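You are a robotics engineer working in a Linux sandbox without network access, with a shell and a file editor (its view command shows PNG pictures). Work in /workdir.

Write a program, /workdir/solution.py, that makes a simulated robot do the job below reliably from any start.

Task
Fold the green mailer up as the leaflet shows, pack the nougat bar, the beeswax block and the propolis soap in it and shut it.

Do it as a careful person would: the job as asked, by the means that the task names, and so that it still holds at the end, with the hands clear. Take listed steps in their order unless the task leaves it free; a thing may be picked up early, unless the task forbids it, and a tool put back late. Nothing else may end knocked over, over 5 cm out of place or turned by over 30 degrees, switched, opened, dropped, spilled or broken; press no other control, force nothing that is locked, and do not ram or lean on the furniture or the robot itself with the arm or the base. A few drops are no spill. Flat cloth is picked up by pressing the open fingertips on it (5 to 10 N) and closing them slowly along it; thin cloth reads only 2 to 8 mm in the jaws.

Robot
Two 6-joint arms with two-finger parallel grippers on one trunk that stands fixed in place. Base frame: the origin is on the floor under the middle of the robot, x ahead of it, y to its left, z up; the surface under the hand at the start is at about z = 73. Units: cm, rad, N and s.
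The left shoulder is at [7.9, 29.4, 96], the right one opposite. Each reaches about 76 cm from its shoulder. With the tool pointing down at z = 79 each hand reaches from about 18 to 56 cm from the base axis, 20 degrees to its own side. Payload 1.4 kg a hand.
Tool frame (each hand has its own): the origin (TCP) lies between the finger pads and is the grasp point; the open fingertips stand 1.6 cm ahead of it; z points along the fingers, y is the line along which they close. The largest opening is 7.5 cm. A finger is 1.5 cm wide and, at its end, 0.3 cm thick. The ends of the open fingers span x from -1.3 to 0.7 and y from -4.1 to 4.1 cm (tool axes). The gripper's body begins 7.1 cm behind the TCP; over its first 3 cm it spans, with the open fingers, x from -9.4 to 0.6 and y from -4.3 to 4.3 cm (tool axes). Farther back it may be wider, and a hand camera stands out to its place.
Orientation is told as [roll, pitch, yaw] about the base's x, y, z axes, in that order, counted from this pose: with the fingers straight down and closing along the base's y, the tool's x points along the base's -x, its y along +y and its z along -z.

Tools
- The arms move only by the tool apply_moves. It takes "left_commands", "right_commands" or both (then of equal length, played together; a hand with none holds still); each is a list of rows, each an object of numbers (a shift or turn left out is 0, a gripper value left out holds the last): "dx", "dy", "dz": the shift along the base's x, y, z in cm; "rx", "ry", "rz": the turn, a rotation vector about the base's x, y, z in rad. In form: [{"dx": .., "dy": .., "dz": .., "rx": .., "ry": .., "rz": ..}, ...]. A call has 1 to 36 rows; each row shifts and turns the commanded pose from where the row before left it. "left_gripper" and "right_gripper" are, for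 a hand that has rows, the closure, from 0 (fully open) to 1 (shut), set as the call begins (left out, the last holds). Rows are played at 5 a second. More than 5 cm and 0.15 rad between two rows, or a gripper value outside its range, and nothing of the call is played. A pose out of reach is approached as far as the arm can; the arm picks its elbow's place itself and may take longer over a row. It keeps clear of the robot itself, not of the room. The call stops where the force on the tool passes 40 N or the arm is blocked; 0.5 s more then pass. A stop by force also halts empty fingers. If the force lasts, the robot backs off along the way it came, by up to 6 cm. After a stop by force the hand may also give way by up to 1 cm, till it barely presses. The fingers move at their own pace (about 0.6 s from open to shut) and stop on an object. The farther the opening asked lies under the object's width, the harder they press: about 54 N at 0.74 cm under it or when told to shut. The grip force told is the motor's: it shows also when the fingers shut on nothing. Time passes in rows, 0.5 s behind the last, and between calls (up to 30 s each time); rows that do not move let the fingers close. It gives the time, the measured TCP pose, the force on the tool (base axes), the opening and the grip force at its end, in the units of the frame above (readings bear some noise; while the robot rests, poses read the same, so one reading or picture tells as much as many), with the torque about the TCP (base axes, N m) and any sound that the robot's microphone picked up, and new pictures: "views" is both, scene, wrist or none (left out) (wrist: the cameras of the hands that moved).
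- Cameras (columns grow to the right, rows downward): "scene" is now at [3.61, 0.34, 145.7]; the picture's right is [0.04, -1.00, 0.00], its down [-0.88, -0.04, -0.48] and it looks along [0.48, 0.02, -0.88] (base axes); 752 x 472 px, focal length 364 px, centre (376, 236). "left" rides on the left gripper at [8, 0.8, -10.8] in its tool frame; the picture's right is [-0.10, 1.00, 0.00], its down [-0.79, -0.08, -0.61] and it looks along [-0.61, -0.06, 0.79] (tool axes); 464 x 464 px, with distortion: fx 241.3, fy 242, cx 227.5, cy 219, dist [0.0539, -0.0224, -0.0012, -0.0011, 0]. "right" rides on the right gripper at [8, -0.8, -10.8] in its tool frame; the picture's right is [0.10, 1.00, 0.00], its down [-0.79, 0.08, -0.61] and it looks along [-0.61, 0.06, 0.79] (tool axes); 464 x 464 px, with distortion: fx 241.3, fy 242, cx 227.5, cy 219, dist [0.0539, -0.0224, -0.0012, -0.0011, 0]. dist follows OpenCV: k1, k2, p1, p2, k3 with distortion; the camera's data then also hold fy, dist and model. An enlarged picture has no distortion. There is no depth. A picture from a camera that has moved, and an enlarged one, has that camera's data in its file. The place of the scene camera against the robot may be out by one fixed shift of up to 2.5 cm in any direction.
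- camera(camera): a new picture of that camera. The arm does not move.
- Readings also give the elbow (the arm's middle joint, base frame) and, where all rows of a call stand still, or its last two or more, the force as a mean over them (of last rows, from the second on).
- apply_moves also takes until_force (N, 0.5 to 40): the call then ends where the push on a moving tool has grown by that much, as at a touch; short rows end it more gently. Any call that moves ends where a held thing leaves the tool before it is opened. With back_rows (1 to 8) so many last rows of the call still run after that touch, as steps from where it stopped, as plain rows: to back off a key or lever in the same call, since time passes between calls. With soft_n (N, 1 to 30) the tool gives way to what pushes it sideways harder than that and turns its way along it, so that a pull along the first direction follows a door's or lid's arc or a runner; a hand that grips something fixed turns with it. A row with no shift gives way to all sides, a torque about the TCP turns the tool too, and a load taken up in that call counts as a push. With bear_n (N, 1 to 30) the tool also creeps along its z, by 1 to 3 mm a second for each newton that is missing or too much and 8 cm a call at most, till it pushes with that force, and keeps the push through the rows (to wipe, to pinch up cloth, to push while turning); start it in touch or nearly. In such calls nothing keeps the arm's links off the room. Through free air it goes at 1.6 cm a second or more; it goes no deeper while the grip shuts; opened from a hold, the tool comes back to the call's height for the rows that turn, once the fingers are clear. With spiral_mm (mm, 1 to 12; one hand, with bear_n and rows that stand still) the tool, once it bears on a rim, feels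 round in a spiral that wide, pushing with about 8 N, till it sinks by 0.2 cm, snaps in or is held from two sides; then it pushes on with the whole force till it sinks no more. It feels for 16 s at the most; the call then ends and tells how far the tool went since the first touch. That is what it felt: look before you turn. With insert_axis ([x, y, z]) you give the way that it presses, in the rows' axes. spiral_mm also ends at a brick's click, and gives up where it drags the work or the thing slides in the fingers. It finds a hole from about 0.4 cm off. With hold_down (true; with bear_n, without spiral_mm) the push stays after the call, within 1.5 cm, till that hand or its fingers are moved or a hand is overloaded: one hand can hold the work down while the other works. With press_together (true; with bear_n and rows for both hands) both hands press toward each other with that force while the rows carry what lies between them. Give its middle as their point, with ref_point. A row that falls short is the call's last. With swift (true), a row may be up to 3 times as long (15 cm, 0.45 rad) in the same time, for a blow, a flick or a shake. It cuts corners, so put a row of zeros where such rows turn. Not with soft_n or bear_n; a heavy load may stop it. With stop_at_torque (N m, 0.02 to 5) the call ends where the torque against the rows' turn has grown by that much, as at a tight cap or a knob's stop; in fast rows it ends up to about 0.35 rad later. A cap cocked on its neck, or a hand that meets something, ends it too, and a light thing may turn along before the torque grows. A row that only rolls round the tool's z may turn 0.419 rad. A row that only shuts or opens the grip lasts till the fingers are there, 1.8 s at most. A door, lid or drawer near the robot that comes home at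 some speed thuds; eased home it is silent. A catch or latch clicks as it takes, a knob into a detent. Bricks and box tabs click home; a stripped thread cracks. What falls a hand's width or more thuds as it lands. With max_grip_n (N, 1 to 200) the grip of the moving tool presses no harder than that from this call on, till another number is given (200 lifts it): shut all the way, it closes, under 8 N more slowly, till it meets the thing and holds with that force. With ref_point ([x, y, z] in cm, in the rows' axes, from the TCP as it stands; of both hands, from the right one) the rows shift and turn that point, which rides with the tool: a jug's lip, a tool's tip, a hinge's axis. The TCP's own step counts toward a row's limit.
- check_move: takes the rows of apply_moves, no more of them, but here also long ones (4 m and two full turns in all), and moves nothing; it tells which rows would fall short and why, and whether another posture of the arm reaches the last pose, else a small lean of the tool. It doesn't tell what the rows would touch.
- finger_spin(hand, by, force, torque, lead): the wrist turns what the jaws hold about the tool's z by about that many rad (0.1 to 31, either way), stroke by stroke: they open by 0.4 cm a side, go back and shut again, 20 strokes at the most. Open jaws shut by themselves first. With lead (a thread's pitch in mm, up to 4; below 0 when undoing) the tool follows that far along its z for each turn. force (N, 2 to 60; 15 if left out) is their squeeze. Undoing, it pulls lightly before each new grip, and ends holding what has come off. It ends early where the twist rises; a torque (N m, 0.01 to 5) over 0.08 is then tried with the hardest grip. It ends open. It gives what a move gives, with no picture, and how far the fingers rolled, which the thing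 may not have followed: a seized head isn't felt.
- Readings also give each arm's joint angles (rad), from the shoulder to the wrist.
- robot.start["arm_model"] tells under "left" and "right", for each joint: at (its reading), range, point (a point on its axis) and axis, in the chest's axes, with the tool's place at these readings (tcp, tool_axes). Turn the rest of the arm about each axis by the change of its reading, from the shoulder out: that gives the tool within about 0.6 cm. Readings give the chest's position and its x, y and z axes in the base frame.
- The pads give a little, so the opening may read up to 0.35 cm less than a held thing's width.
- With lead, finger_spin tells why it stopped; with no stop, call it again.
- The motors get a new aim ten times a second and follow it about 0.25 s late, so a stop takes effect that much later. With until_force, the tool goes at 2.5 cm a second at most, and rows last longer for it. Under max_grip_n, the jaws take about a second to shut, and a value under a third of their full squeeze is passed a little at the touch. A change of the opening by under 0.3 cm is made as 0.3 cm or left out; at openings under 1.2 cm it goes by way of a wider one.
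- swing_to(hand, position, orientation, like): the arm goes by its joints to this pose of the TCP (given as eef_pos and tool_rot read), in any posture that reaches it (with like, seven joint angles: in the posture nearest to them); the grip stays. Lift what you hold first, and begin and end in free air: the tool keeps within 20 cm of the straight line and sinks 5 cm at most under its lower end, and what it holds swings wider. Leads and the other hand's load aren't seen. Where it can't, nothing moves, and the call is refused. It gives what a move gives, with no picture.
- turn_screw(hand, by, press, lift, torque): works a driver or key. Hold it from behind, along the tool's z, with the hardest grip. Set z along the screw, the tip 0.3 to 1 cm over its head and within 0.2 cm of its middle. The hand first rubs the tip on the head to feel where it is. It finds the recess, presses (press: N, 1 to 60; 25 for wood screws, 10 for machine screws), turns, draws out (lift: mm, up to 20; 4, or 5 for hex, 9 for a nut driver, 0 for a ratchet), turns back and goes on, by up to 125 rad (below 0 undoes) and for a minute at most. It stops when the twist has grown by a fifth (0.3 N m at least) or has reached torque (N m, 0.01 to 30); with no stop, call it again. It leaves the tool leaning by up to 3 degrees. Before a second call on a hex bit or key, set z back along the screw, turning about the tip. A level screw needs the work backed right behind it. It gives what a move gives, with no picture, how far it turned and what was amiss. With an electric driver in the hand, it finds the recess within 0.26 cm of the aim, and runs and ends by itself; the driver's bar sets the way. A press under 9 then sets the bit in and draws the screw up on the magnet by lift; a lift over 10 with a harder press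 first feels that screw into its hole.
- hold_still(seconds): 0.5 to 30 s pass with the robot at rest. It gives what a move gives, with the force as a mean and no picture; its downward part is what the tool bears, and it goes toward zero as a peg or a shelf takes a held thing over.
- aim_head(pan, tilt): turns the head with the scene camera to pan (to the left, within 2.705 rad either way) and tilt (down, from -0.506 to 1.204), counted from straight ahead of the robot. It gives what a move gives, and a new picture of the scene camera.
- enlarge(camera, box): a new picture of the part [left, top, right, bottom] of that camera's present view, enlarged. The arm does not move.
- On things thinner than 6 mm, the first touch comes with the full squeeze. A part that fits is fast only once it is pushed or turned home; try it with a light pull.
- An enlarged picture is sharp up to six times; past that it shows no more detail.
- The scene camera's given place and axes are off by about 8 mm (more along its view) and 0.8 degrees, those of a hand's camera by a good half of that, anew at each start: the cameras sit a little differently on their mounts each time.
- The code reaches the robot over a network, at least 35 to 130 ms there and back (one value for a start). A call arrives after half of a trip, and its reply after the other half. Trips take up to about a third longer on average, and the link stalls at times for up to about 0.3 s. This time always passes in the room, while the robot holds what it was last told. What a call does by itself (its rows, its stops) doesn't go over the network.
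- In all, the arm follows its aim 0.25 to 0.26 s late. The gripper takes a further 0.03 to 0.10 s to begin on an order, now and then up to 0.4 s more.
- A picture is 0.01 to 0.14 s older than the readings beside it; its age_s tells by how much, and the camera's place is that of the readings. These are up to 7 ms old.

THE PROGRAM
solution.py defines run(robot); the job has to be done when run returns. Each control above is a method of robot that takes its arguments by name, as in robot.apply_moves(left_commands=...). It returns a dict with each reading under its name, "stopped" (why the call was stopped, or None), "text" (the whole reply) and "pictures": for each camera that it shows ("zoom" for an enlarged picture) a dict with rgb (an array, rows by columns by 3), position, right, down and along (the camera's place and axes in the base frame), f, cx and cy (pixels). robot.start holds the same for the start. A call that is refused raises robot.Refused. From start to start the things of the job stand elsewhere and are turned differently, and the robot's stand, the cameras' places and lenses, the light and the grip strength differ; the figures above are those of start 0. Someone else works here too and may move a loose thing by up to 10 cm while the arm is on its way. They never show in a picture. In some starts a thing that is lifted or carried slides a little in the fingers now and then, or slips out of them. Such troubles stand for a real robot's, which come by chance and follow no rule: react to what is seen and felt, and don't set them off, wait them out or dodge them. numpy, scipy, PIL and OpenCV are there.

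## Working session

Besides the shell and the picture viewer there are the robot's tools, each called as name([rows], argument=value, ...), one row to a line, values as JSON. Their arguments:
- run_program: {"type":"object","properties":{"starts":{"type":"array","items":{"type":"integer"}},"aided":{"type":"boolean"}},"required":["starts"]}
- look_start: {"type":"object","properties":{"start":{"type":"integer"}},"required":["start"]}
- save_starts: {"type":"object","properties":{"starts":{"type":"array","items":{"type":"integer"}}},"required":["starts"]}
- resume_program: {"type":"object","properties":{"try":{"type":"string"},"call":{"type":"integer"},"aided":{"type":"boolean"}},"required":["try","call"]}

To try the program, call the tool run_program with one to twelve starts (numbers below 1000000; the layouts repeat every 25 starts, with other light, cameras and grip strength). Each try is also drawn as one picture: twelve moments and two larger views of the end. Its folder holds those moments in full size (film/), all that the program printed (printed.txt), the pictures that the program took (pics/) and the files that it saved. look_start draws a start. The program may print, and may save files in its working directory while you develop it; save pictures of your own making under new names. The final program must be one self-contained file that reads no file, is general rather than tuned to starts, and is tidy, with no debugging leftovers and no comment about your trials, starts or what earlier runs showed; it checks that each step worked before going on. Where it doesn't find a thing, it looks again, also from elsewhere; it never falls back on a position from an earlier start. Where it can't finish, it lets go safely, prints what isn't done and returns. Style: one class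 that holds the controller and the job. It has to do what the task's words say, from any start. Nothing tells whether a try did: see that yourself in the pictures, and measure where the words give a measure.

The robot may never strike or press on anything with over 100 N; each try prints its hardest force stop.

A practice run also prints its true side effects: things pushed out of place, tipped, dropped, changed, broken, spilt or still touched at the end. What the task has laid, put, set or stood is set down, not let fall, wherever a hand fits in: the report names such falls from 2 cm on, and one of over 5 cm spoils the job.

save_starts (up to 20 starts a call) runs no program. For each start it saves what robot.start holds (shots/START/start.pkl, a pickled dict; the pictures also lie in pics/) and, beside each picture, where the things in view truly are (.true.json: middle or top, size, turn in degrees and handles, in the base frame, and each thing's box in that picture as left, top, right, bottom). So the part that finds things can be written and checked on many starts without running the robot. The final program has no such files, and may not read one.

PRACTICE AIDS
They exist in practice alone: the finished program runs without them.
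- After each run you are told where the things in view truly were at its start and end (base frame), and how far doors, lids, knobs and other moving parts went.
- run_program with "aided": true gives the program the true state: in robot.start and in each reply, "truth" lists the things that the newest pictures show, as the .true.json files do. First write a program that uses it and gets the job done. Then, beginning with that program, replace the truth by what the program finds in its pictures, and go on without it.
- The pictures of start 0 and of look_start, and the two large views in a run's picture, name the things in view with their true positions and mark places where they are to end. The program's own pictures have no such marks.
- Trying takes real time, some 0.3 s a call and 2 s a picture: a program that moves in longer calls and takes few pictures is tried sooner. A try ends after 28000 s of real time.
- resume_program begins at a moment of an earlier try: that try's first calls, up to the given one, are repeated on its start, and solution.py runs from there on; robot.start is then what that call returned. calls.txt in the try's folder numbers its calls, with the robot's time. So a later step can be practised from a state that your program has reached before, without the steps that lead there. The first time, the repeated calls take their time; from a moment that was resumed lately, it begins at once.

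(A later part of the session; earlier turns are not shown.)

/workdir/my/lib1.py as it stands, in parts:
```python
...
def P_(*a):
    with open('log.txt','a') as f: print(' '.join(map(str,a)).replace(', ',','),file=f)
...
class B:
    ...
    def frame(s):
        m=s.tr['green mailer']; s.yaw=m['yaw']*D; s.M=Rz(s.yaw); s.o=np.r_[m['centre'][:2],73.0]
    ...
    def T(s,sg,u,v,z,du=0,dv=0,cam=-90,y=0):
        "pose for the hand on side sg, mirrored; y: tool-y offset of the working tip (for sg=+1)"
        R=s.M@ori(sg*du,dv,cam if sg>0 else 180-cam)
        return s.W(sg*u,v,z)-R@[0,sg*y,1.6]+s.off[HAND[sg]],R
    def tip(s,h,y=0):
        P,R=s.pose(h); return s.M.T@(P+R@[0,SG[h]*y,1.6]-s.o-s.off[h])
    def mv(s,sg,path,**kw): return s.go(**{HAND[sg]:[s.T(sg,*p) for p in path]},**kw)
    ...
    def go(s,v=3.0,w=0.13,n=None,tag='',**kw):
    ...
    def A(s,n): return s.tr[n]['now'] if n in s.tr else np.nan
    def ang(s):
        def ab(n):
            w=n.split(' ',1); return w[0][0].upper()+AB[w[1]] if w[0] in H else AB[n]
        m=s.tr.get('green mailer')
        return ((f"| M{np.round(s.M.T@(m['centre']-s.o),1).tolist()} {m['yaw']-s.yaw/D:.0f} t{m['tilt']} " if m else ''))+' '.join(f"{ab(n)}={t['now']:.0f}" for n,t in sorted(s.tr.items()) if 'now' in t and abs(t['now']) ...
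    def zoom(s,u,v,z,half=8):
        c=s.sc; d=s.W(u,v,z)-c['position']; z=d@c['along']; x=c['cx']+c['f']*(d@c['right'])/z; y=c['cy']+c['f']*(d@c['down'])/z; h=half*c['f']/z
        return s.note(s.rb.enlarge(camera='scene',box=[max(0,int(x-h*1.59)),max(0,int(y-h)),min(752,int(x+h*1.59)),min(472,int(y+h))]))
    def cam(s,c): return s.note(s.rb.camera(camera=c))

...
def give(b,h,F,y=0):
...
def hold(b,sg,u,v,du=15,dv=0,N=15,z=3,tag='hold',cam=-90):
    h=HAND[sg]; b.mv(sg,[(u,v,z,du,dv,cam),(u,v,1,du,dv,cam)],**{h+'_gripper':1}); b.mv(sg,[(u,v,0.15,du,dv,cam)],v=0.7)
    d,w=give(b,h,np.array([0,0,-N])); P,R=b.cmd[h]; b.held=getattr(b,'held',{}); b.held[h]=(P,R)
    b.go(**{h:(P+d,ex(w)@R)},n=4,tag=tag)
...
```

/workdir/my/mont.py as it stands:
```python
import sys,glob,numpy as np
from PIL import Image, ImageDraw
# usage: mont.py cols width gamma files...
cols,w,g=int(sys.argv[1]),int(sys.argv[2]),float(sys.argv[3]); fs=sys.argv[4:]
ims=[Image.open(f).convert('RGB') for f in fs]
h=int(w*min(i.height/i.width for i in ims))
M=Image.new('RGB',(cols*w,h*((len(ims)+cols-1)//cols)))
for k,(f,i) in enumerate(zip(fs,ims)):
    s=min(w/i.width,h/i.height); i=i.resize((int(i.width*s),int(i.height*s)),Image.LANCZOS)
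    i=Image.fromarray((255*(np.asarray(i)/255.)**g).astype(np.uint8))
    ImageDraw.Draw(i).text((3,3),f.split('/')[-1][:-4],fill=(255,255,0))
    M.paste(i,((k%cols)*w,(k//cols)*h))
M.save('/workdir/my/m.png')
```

resume_program(try="runs/020_start10", call=6, aided=true)

```text
start 10: the program crashed; ended at 17 s after 7 calls; force stops 1, the hardest at 48 N; side effects: parcel lid is still touched; picture: runs/027_start10/film.png
truly, at the start (base frame, cm): green mailer middle [41.4, -1.3, 73.1], turned -98.0 degrees; nougat bar middle [40.6, 29.1, 73.8], turned -138.0 degrees; green mailer inside top [41.8, -1.3, 73.3], turned -98.0 degrees; beeswax block middle [58.7, 29.0, 73.8], turned -22.0 degrees; propolis soap middle [34.1, -27.5, 73.9], turned 160.0 degrees; green mailer right front ear middle [33.2, -10.2, 73.1], turned to -0.0 degrees (shut 90.0, open 0.0); green mailer front wall middle [34.4, -0.3, 73.1], turned to 0.0 degrees (shut 90.0, open 0.0); green mailer left front ear middle [35.9, 9.6, 73.1], turned to -0.0 degrees (shut 90.0, open 0.0); green mailer left inner wall middle [43.6, 14.7, 73.1], turned to 0.0 degrees (shut 90.0, open 0.0); green mailer left wall top middle [43.2, 12.1, 73.1], turned to -0.0 degrees (shut 90.0, open 0.0); green mailer right outer wall middle [39.9, -11.9, 73.1], turned to -0.0 degrees (shut 90.0, open 0.0); green mailer left outer wall middle [42.9, 9.4, 73.1], turned to -0.0 degrees (shut 90.0, open 0.0); green mailer right wall top middle [39.5, -14.6, 73.1], turned to -0.0 degrees (shut 90.0, open 0.0); green mailer right inner wall middle [39.2, -17.2, 73.1], turned to 0.0 degrees (shut 90.0, open 0.0); green mailer left back ear middle [49.6, 7.7, 73.1], turned to 0.0 degrees (shut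 90.0, open 0.0); green mailer right back ear middle [46.9, -12.1, 73.1], turned to 0.0 degrees (shut 90.0, open 0.0)
truly, at the end (base frame, cm): green mailer middle [37.9, -0.2, 73.2], turned -90.0 degrees; nougat bar middle [40.6, 29.1, 73.8], turned -138.0 degrees; green mailer inside top [38.3, -0.2, 73.3], turned -90.0 degrees; beeswax block middle [58.7, 29.0, 73.8], turned -22.0 degrees; propolis soap middle [34.1, -27.5, 73.9], turned 160.0 degrees; green mailer lid middle [51.9, -0.3, 73.1], turned to 0.0 degrees (shut 90.0, open 0.0); green mailer left lid wing middle [52.0, 8.5, 73.2], turned to 0.3 degrees (shut 90.0, open 0.0); green mailer right lid wing middle [51.8, -9.2, 73.2], turned to 0.0 degrees (shut 90.0, open 0.0); green mailer back wall middle [45.0, -0.3, 73.1], turned to -0.0 degrees (shut 90.0, open 0.0); green mailer tuck flap middle [58.4, -0.4, 73.2], turned to 0.1 degrees (shut 90.0, open 0.0); green mailer left back ear middle [44.9, 9.7, 73.2], turned to 0.2 degrees (shut 90.0, open 0.0); green mailer right back ear middle [44.7, -10.3, 73.2], turned to 0.0 degrees (shut 90.0, open 0.0); green mailer left outer wall middle [38.0, 10.5, 73.2], turned to 0.0 degrees (shut 90.0, open 0.0); green mailer right outer wall middle [37.8, -11.0, 73.2], turned to 0.0 degrees (shut 90.0, open 0.0); green mailer right wall top middle [37.8, -13.7, 73.2], turned to 0.2 degrees (shut 90.0, open 0.0); green mailer right inner wall middle [37.8, -16.4, 73.2], turned to -0.0 degrees (shut 90.0, open 0.0)
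truly, parts that move: green mailer right front ear turns from 90 (shut) to 0 (open) degrees: -0 at the start, -0 to -0 on the way, 0 at the end; green mailer front wall turns from 90 (shut) to 0 (open) degrees: 0 at the start, 0 to 0 on the way, 0 at the end; green mailer left front ear turns from 90 (shut) to 0 (open) degrees: -0 at the start, -0 to -0 on the way, 0 at the end; green mailer left inner wall turns from 90 (shut) to 0 (open) degrees: 0 at the start, 0 to 0 on the way, -0 at the end; green mailer left wall top turns from 90 (shut) to 0 (open) degrees: -0 at the start, -0 to 0.1 on the way, 0.1 at the end; green mailer right outer wall turns from 90 (shut) to 0 (open) degrees: -0 at the start, -0 to -0 on the way, 0 at the end; green mailer left outer wall turns from 90 (shut) to 0 (open) degrees: -0 at the start, -0 to -0 on the way, 0 at the end; green mailer right wall top turns from 90 (shut) to 0 (open) degrees: -0 at the start, -0 to 0.2 on the way, 0.2 at the end
Traceback (most recent call last):
  File "solution.py", line 161, in run
    if trial(sg,HAND[sg]+' lid wing',(11.16,15),(1,0),(8,-18,-90,-3.75),1.9,[[(-2.0,2.6)]] ,n=1 if sg>0 else 2): break
       ~~~~~^^^^^^^^^^^^^^^^^^^^^^^^^^^^^^^^^^^^^^^^^^^^^^^^^^^^^^^^^^^^^^^^^^^^^^^^^^^^^^^^^^^^^^^^^^^^^^^^^^^
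TypeError: run.<locals>.trial() got multiple values for argument 'n'
```

```bash
cd /workdir; cut -c1-250 runs/027*/log.txt | head -30
```

```text
[15.6] hold l:[-2.14,13.88,0.18] e[0.0,0.0,0.0] F[0,4,4] w0.0  STOP stopped in row 4 (left hand): the force on the tool passed its limit at 48 N (the readings are from after the stop); the commanded pose is now the measured one <stops so far=1,the ha
```

```bash
cd /workdir; echo ------; cat my/lib1.py; echo ------; cat my/steps.py; echo -----; cat my/e.py; echo ----; cat my/last.sh
```

```text
------
import numpy as np
from scipy.spatial.transform import Rotation as Rot
D=np.pi/180; H=('left','right'); SG={'left':-1,'right':1}; HAND={-1:'left',1:'right'}
def sn(a): return np.sin(a*D)
def cs(a): return np.cos(a*D)
def rpy(r,p,y): return Rot.from_euler('xyz',[r,p,y]).as_matrix()@np.diag([-1.,1,-1])
def rv(R): return Rot.from_matrix(R).as_rotvec()
def ex(v): return Rot.from_rotvec(v).as_matrix()
def Rz(a): return ex([0,0,a])
def P_(*a):
    with open('log.txt','a') as f: print(' '.join(map(str,a)).replace(', ',','),file=f)
def ori(du,dv,cam):
    z=-np.array([np.tan(du*D),np.tan(dv*D),1]); z/=np.linalg.norm(z)
    x=np.array([cs(cam),sn(cam),0]); x-=z*(x@z); x/=np.linalg.norm(x)
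    return np.array([x,np.cross(z,x),z]).T
AB={'front wall':'F','back wall':'B','lid':'L','tuck flap':'T','front ear':'fe','back ear':'be','outer wall':'o','wall top':'t','inner wall':'i','lid wing':'w'}
class B:
    def __init__(s,robot,frame=None):
        s.rb=robot; s.r=robot.start; s.tr={}; s.note(s.r)
        s.cmd={h:s.pose(h) for h in H}; s.off={h:np.zeros(3) for h in H}
        s.sc=dict(s.note(robot.camera(camera='scene'))['pictures']['scene'])
        if frame: s.yaw=frame[2]*D; s.M=Rz(s.yaw); s.o=np.r_[frame[:2],73.0]
        else: s.frame()
    def note(s,r):
        for t in r.get('truth') or []: s.tr[t['name'].replace('green mailer ','')]=t
        if 'left_eef_pos' in r: s.r=r
        if 'scene' in r.get('pictures',{}): s.sc=r['pictures']['scene']
        return r
    def pose(s,h): return np.array(s.r[h+'_eef_pos'],float), rpy(*s.r[h+'_tool_rot'])
    def frame(s):
        m=s.tr['green mailer']; s.yaw=m['yaw']*D; s.M=Rz(s.yaw); s.o=np.r_[m['centre'][:2],73.0]
    def W(s,u,v,z): return s.o+s.M@np.array([u,v,z],float)
    def T(s,sg,u,v,z,du=0,dv=0,cam=-90,y=0):
        "pose for the hand on side sg, mirrored; y: tool-y offset of the working tip (for sg=+1)"
        R=s.M@ori(sg*du,dv,cam if sg>0 else 180-cam)
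        return s.W(sg*u,v,z)-R@[0,sg*y,1.6]+s.off[HAND[sg]],R
    def tip(s,h,y=0):
        P,R=s.pose(h); return s.M.T@(P+R@[0,SG[h]*y,1.6]-s.o-s.off[h])
    def mv(s,sg,path,**kw): return s.go(**{HAND[sg]:[s.T(sg,*p) for p in path]},**kw)
    def grip(s,sg,w,n=3,**kw):
        h=HAND[sg]; return s.go(**{h:s.cmd[h],h+'_gripper':1-w/7.5},n=n,**kw)
    def up(s,sg,z,**kw):
        h=HAND[sg]; P,R=s.cmd[h]; return s.go(**{h:(P+[0,0,z],R)},**kw)
    def go(s,v=3.0,w=0.13,n=None,tag='',**kw):
        paths={h:kw.pop(h) for h in H if h in kw}
        paths={h:(p if isinstance(p,list) else [p]) for h,p in paths.items()}
        K=max(len(p) for p in paths.values())
        rows={h:[] for h in paths}; cur=dict(s.cmd)
        for k in range(K):
            d={}
            for h,p in paths.items():
                P,R=p[min(k,len(p)-1)]
                d[h]=(P-cur[h][0],rv(R@cur[h][1].T)); cur[h]=(P,R)
            m=n or max(1,int(np.ceil(max(max(np.linalg.norm(a)/v,np.linalg.norm(b)/w) for a,b in d.values())-1e-6)))
            for h,(a,b) in d.items():
                rows[h]+=[dict(zip(('dx','dy','dz','rx','ry','rz'),map(float,np.r_[a,b]/m)))]*m
        N=len(next(iter(rows.values()))); views=kw.pop('views',None)
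        for i in range(0,N,36):
            a=dict(kw)
            if views and i+36>=N: a['views']=views
            r=s.note(s.rb.apply_moves(**{h+'_commands':rows[h][i:i+36] for h in rows},**a))
            bad=r['stopped'] or 'short by' in r['text']
            if bad: break
        for h in paths: s.cmd[h]=s.pose(h) if bad else cur[h]
        with open('rec.txt','a') as f:
            for h in paths:
                if not bad: print(repr([h,s.cmd[h][0].tolist(),s.cmd[h][1].tolist()]+[np.array(r[h+k]).tolist() for k in('_eef_pos','_tool_rot','_joint angles','_contact_force','_wrist_torque')]),file=f)
        if tag or bad or 'sound' in r['text'] or 'click' in r['text']: s.log(tag,paths,r)
        if 'short by' in r['text']:
            s.nshort=getattr(s,'nshort',0)+1
            if s.nshort>2: raise RuntimeError('reach')
        return r
    def log(s,tag,hs,r):
        o=f"[{r.get('t')}] {tag} "
        for h in hs:
            P,R=s.pose(h)
            o+=f"{h[0]}:{np.round(s.tip(h),2).tolist()} e{np.round(s.M.T@(P-s.cmd[h][0]),2).tolist()} F{np.round(s.M.T@s.r[h+'_contact_force']).astype(int).tolist()} w{s.r[h+'_width']:.1f} "
        if r['stopped']: o+=' STOP '+str(r['stopped'])
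        for k in r:
            if k not in s.rb.start and 'allow a turn' not in k and 'mean' not in k and k not in('truth','pictures'): o+=f' <{k}={r[k]}>'[:150]
        P_(o, s.ang())
    def A(s,n): return s.tr[n]['now'] if n in s.tr else np.nan
    def ang(s):
        def ab(n):
            w=n.split(' ',1); return w[0][0].upper()+AB[w[1]] if w[0] in H else AB[n]
        m=s.tr.get('green mailer')
        return ((f"| M{np.round(s.M.T@(m['centre']-s.o),1).tolist()} {m['yaw']-s.yaw/D:.0f} t{m['tilt']} " if m else ''))+' '.join(f"{ab(n)}={t['now']:.0f}" for n,t in sorted(s.tr.items()) if 'now' in t and abs(t['now'])>0.9)
    def zoom(s,u,v,z,half=8):
        c=s.sc; d=s.W(u,v,z)-c['position']; z=d@c['along']; x=c['cx']+c['f']*(d@c['right'])/z; y=c['cy']+c['f']*(d@c['down'])/z; h=half*c['f']/z
        return s.note(s.rb.enlarge(camera='scene',box=[max(0,int(x-h*1.59)),max(0,int(y-h)),min(752,int(x+h*1.59)),min(472,int(y+h))]))
    def cam(s,c): return s.note(s.rb.camera(camera=c))

def arc(a0,a1,step=12): return np.linspace(a0,a1,max(2,int(abs(a1-a0)/step)+1))
def wz(b,sg,y=0,half=45):
    h=HAND[sg]; c=b.rb.start['pictures'].get(h) if 0 else None
    p=np.array([0,sg*y,1.6])-[8,-0.8*sg,-10.8]; x=227.5+241*(p@[0.1*sg,1,0])/(p@[-.61,.06*sg,.79]); yy=219+242*(p@[-.79,.08*sg,-.61])/(p@[-.61,.06*sg,.79])
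    return b.note(b.rb.enlarge(camera=h,box=[int(x-half),int(yy-half),int(x+half),int(yy+half)]))
AM={'left': {'at': [0.28397, 0.23562, 0.0, 1.5591, 1.34652, 1.57324, 0.28205], 'point': [[6.0, 30.0, -4.09], [7.92, 29.44, 0.0], [7.92, 29.44, 0.0], [13.83, 27.71, 25.67], [38.04, 20.64, 26.08], [41.84, 19.54, 18.69], [38.05, 20.65, 15.15]], 'axis': [[0.0, 0.0, -1.0], [0.2802, 0.9599, 0.0], [0.0, 0.0, 0.0], [0.2802, 0.9599, 0.0], [0.2802, 0.9599, 0.0], [0.96, -0.2802, 0.0005], [-0.0012, -0.0023, 1.0]], 'tcp': [33.67, 20.69, 2.05]}, 'right': {'at': [0.75259, 0.26442, 0.0, 1.51215, 1.36066, 1.57289, 0.74962], 'point': [[6.0, -30.0, -4.09], [7.46, -28.63, 0.0], [7.46, -28.63, 0.0], [12.49, -23.92, 25.48], [30.89, -6.68, 26.35], [33.8, -3.96, 18.97], [30.94, -6.66, 15.42]], 'axis': [[0.0, 0.0, 1.0], [-0.6835, 0.7299, 0.0], [0.0, 0.0, 0.0], [-0.6835, 0.7299, 0.0], [-0.6835, 0.7299, 0.0], [-0.7299, -0.6835, -0.0045], [0.0048, 0.0015, -1.0]], 'tcp': [26.6, -6.65, 2.3]}}
def give(b,h,F,y=0):
    "pose offset that makes the tip push with F (base axes)"
    m=AM[h]; q=b.r[h+'_joint angles']; R=np.eye(3); t=np.zeros(3); pts=[];ax=[]
    for j in (0,1,3,4,5,6):
        p=R@m['point'][j]+t; a=R@m['axis'][j]; pts.append(p); ax.append(a)
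        Q=ex(a*(q[j]-m['at'][j])); R=Q@R; t=Q@(t-p)+p
    P=R@m['tcp']+t; tip=P+b.pose(h)[1]@[0,SG[h]*y,1.6]; pts=np.array(pts); ax=np.array(ax)
    dq=np.cross(ax,tip-pts)@F/np.array([11800,15000,12000,1500,1280,1200])
    return dq@np.cross(ax,P-pts),dq@ax
def hold(b,sg,u,v,du=15,dv=0,N=15,z=3,tag='hold',cam=-90):
    h=HAND[sg]; b.mv(sg,[(u,v,z,du,dv,cam),(u,v,1,du,dv,cam)],**{h+'_gripper':1}); b.mv(sg,[(u,v,0.15,du,dv,cam)],v=0.7)
    d,w=give(b,h,np.array([0,0,-N])); P,R=b.cmd[h]; b.held=getattr(b,'held',{}); b.held[h]=(P,R)
    b.go(**{h:(P+d,ex(w)@R)},n=4,tag=tag)
def unhold(b,sg,z=3):
    h=HAND[sg]; P,R=b.held[h]; b.go(**{h:[(P,R),(P+[0,0,z],R)]},n=3)
------
def catch(b,sg,E,n,o,over=1.4,land=0.7):
    E=np.array(E,float); n=np.array(n,float); t=np.array([-n[1],n[0]]); h=HAND[sg]
    def p(d,z,s=0): return (*(E+n*d+t*s),z,*o)
    def m(): q=b.tip(h,o[3])*[sg,1,1]; return f'({(q[:2]-E)@n:.2f},{q[2]:.2f})'
    b.mv(sg,[p(land,3,-1),p(land,1.0,-1)],**{h+'_gripper':1-2*abs(o[3])/7.5}); b.mv(sg,[p(land,-0.2,-1)],v=0.7); L=m()
    b.mv(sg,[p(-over,-0.2)],v=0.4); L+=m()
    b.mv(sg,[p(-over,0.1)],v=0.1); L+=m()
    b.mv(sg,[p(-over-0.3,1.5)],v=0.45); P_('catch',L+m(),b.ang())
def front(b):
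    hold(b,1,5,0,30,0,p=0.9)
    o=(0,-9,0,2.5); u=6.3
    b.mv(-1,[(u+2,-10.5,6,*o)])
    catch(b,-1,(u,-9.45),(0,-1),o)
    def p(a,r=3.7): return (u,-4.65-r*cs(a)-0.1*sn(a),0.1+r*sn(a),*o)
    b.mv(-1,[p(a) for a in arc(35,130)],v=1,tag='over')
    for a in (145,160,172): b.mv(-1,[p(a)],v=0.6,tag=f'{a}')
    b.mv(-1,[p(130),p(100,4.5),p(70,5.2)],v=1,tag='rel')
def back(b):
    b.cam('scene'); th=b.A('front wall'); u=4.5
    b.up(1,3); b.mv(1,[(17,8,4,55,0)])
    o=(15,-(90-th),0,0); v,z=-4.65-3.0*cs(th),3.0*sn(th)
    b.mv(-1,[(u,v-1.5*cs(th),z+3,*o),(u,v,z,*o)],left_gripper=0.6); b.grip(-1,0,max_grip_n=20,tag='grip')
    b.mv(-1,[(u,v,z+5,*o)],v=1,tag='lift'); b.zoom(0,6,2,16)
    b.mv(1,[(14,10.5,0.5,55,0),(6.3,10.5,0.6,55,0)],v=1.5,tag='under'); b.zoom(3,8,2,12)
    b.mv(1,[(6.3,10.5,3,55,0)],v=1.5)
    b.mv(-1,[(u,v,z,*o)],v=1,tag='down'); b.grip(-1,3); b.mv(-1,[(u,v-1,z+4,*o),(9,-2,8,55,0)],left_gripper=1)
    hold(b,-1,4.5,-1.5,55,0,tag='hold'); b.zoom(0,6,2,14)
    def p(a,r): return (6.3,4.65+r*cs(a)+0.6*sn(a),0.1+r*sn(a),50,0)
    b.mv(1,[p(a,5.8) for a in arc(35,70)],v=1,tag='b70')
    b.mv(1,[p(80,5),p(90,4.3)],v=1,tag='b90'); b.zoom(0,6,2,14)
    b.mv(1,[p(a,4.2) for a in arc(100,130)],v=1,tag='b130')
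    for a in (142,152): b.mv(1,[p(a,4.2)],v=0.6,tag=f'b{a}')
    b.zoom(0,0,2,14)
    b.mv(1,[p(a,4.2) for a in arc(130,55)]+[(16,9,5,50,0)],v=1.5,tag='rel'); b.zoom(0,4,2,14)
-----
def run(robot):
    b=B(robot)
    def trial(sg,name,E,n,o,over,path,**kw):
        b.frame(); h=HAND[sg]; E=np.array(E,float); n=np.array(n,float)
        def p(d,z): return (*(E+n*d),z,*o)
        def m(): q=b.tip(h,o[3])*[sg,1,1]; return f'({(q[:2]-E)@n:.2f},{q[2]:.2f}|{b.A(name):.1f})'
        b.mv(sg,[p(0.5,2.5),p(0.5,1.0)],**{h+'_gripper':0}); b.mv(sg,[p(0.5,-0.15)],v=0.7); L=m()
        b.mv(sg,[p(-over,-0.15)],v=0.4); L+=m()
        for seg in path: b.mv(sg,[p(*x) for x in seg],**kw); L+=m()+f"B{b.A('back wall'):.0f}"
        a=b.A(name); b.mv(sg,[p(1.5,max(2,path[-1][-1][1]))],v=1.5); P_(name,o,over,L,b.ang()[:60]); return b.A(name)>3
    for sg in (1,-1):
        b.mv(sg,[(12,0,6,25)]); hold(b,-sg,3,14,25,-22,N=20); b.mv(sg,[(14,15,4,8,-18,-90,-3.75)]); b.cam(HAND[sg])
        for k in range(3):
            if trial(sg,HAND[sg]+' lid wing',(11.16,15),(1,0),(8,-18,-90,-3.75),1.9,[[(-2.0,2.6)]] ,n=1 if sg>0 else 2): break
        unhold(b,-sg); b.up(sg,3)
    b.go(left=b.T(-1,12,-3,7,15),right=b.T(1,8,3,7,30))
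    hold(b,1,1.5,7.5,30,0,N=22); o=(8,-7,0,3.75); b.mv(-1,[(5.5,-10,4,*o)]); b.cam('scene')
    for k in range(4):
        if trial(-1,'front wall',(5.5,-9.45),(0,-1),o,1.7,[[(-1.8,1.5)],[(-2.6,2.0)],[(-3.4,2.8)]],v=0.45): break
    b.zoom(0,0,0,14)
----
d=$(ls -d /workdir/runs/* | tail -1); echo $d; cut -c1-230 $d/log.txt | head -70; tail -1 $d/calls.txt | cut -c1-100
python /workdir/my/mont.py ${1:-2} ${2:-600} 0.7 $(ls $d/pics/*zoom.png | tail -${3:-6})
```

View /workdir/my/leaf.png

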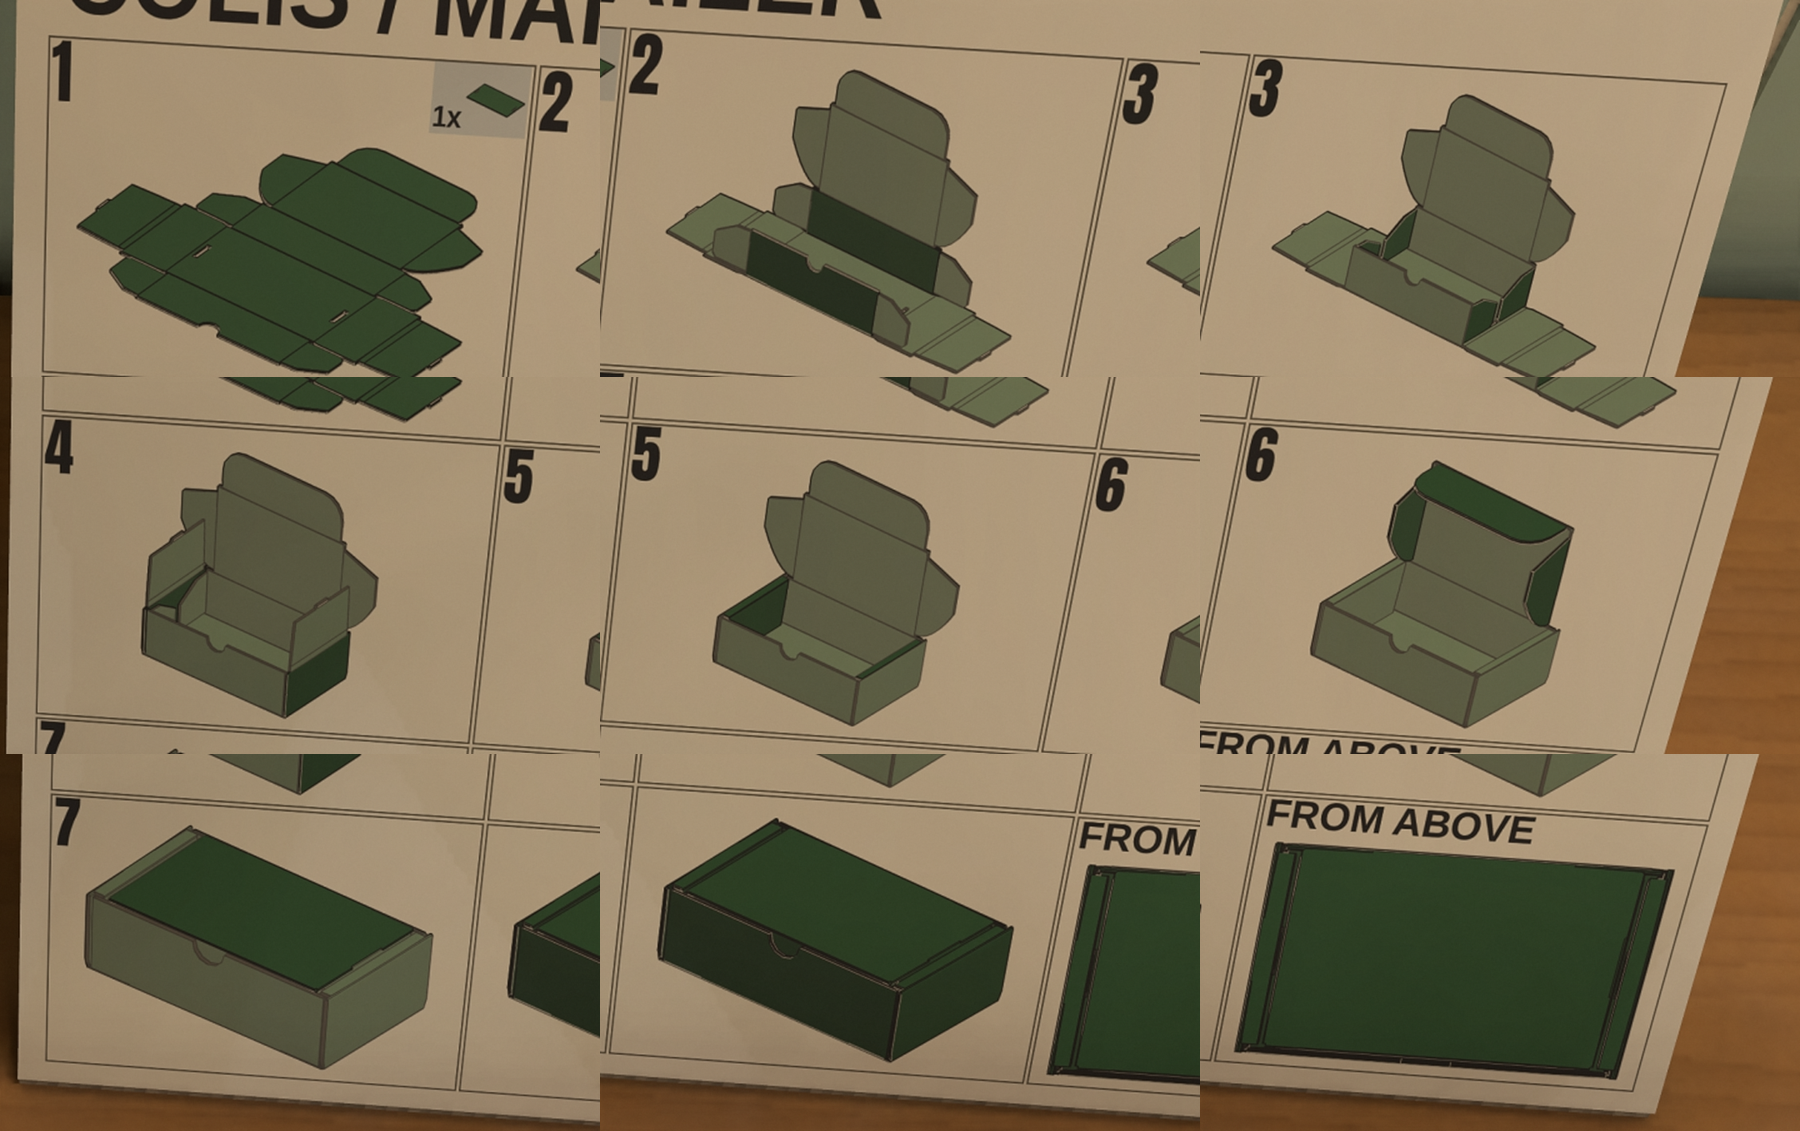

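View /workdir/my/rect.png

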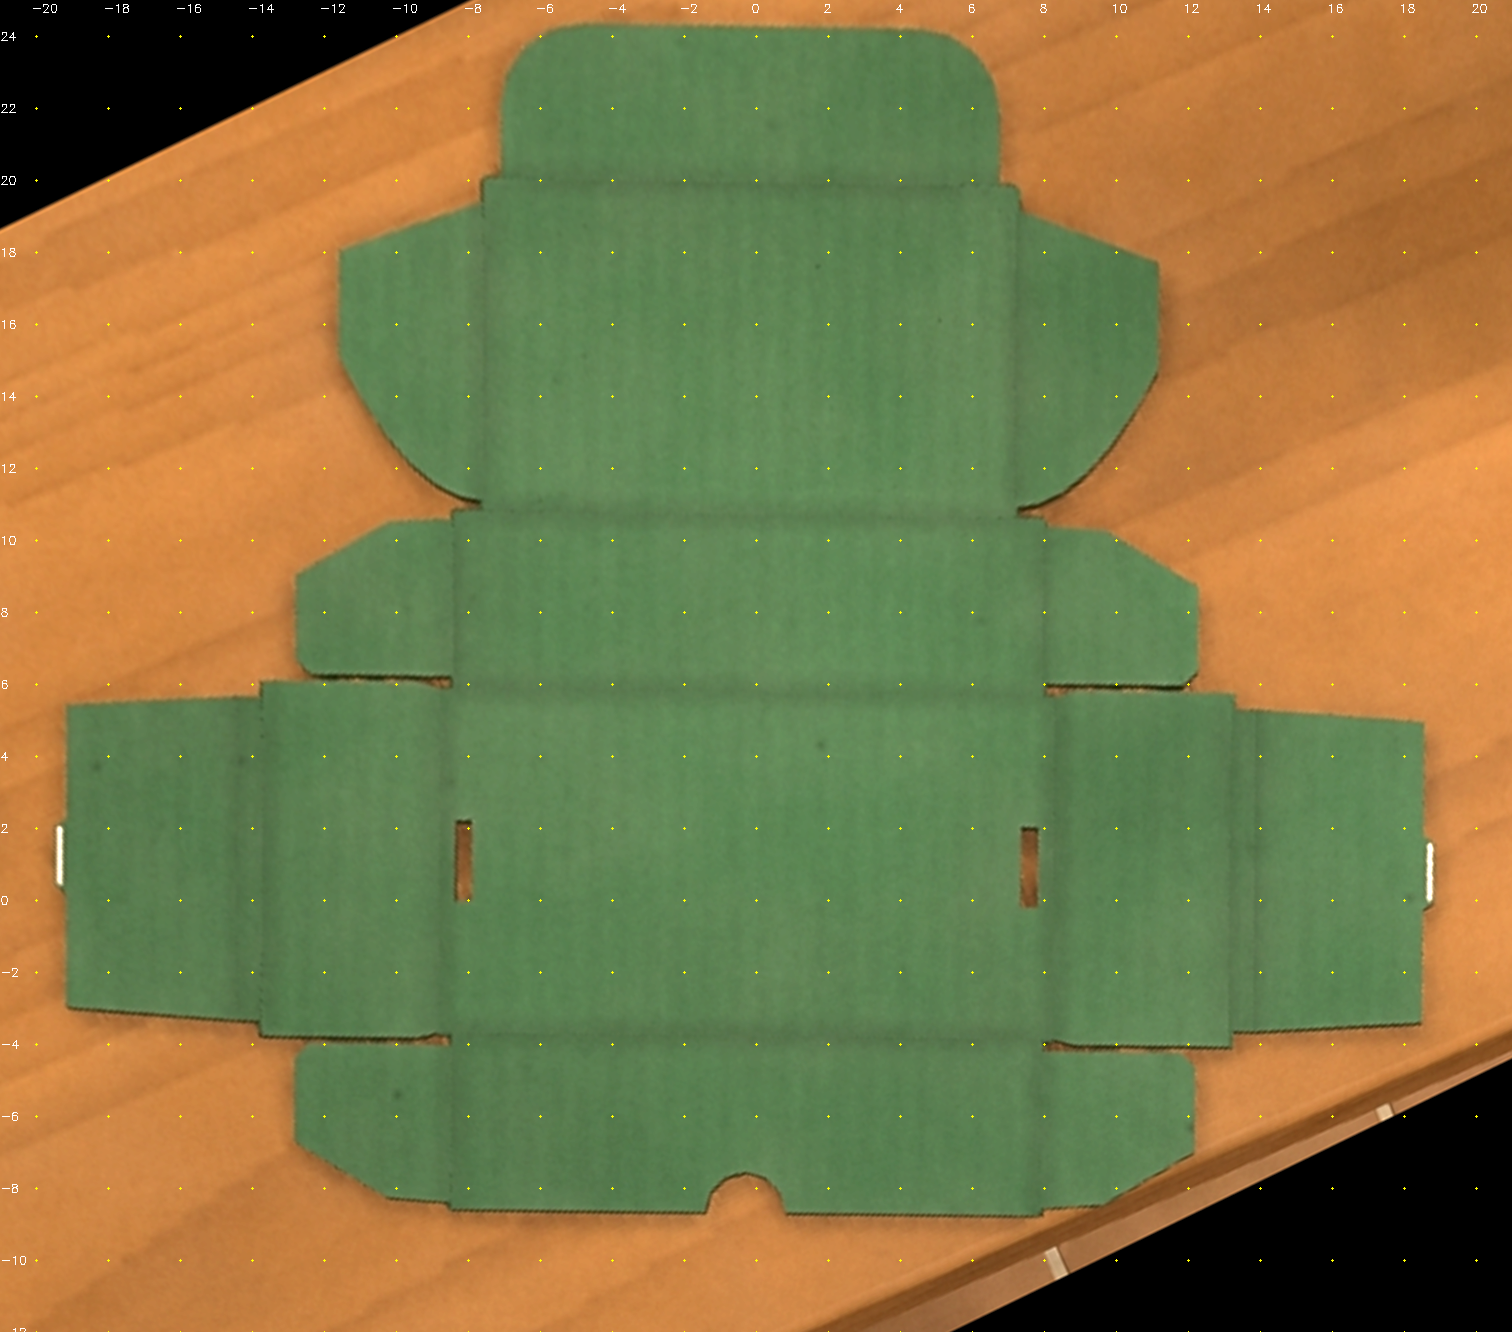

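```bash
cd /workdir; python - <<'E'
s=open('my/lib1.py').read()
i=s.index('def hold(')
s=s[:i]+'''def hold(b,sg,u,v,du=15,dv=0,p=0.7,z=3,tag='hold',cam=-90):
    h=HAND[sg]; b.mv(sg,[(u,v,z,du,dv,cam),(u,v,1,du,dv,cam)],**{h+'_gripper':1}); b.mv(sg,[(u,v,0.15,du,dv,cam)],v=0.7)
    P,R=b.cmd[h]; b.held=getattr(b,'held',{}); b.held[h]=(P,R)
    d,w=give(b,h,np.array([0,0,-10.])); d=d+np.cross(w,R@[0,0,1.6]); d=d/-d[2]*(p+0.15); d[:2]*=0.6
    b.go(**{h:(P+d,R)},n=3,tag=tag+str(np.round(b.M.T@d,1).tolist()))
def unhold(b,sg,z=3):
    h=HAND[sg]; P,R=b.held[h]; b.go(**{h:[(P,R),(P+[0,0,z],R)]},n=3)
'''
open('my/lib1.py','w').write(s)
E
cat > my/e.py <<'E'
def run(robot):
    b=B(robot)
    def trial(sg,name,E,nn,o,over,path,**kw):
        b.frame(); h=HAND[sg]; E=np.array(E,float); nn=np.array(nn,float)
        def p(d,z): return (*(E+nn*d),z,*o)
        def m(): q=b.tip(h,o[3])*[sg,1,1]; return f'({(q[:2]-E)@nn:.2f},{q[2]:.2f}|{b.A(name):.1f} B{b.A("back wall"):.0f})'
        b.mv(sg,[p(0.5,2.5),p(0.5,1.0)],**{h+'_gripper':0}); b.mv(sg,[p(0.5,-0.15)],v=0.7); L=m()
        b.mv(sg,[p(-over,-0.15)],v=0.4); L+=m()
        for seg in path: b.mv(sg,[p(*x) for x in seg],**kw); L+=m()
        a=b.A(name); b.zoom(0,0,0,14); b.mv(sg,[p(1.5,max(2,path[-1][-1][1]))],v=1.5); P_(name,o,over,L,b.ang()[:60]); return b.A(name)>3
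    b.go(left=b.T(-1,12,-3,7,15),right=b.T(1,8,3,7,30))
    hold(b,1,1.5,7.5,30,0,p=0.8); o=(8,-7,0,3.75); b.mv(-1,[(4,-10,4,*o)]); b.cam('scene')
    for k in range(3):
        if trial(-1,'front wall',(4,-9.45),(0,-1),o,1.7,[[(-1.8,1.5)],[(-2.6,2.0)],[(-3.4,2.8)]],v=0.45 if k<1 else 1.7): break
E
cat my/lib1.py my/steps.py my/e.py > solution.py
```

```text
(no output)
```

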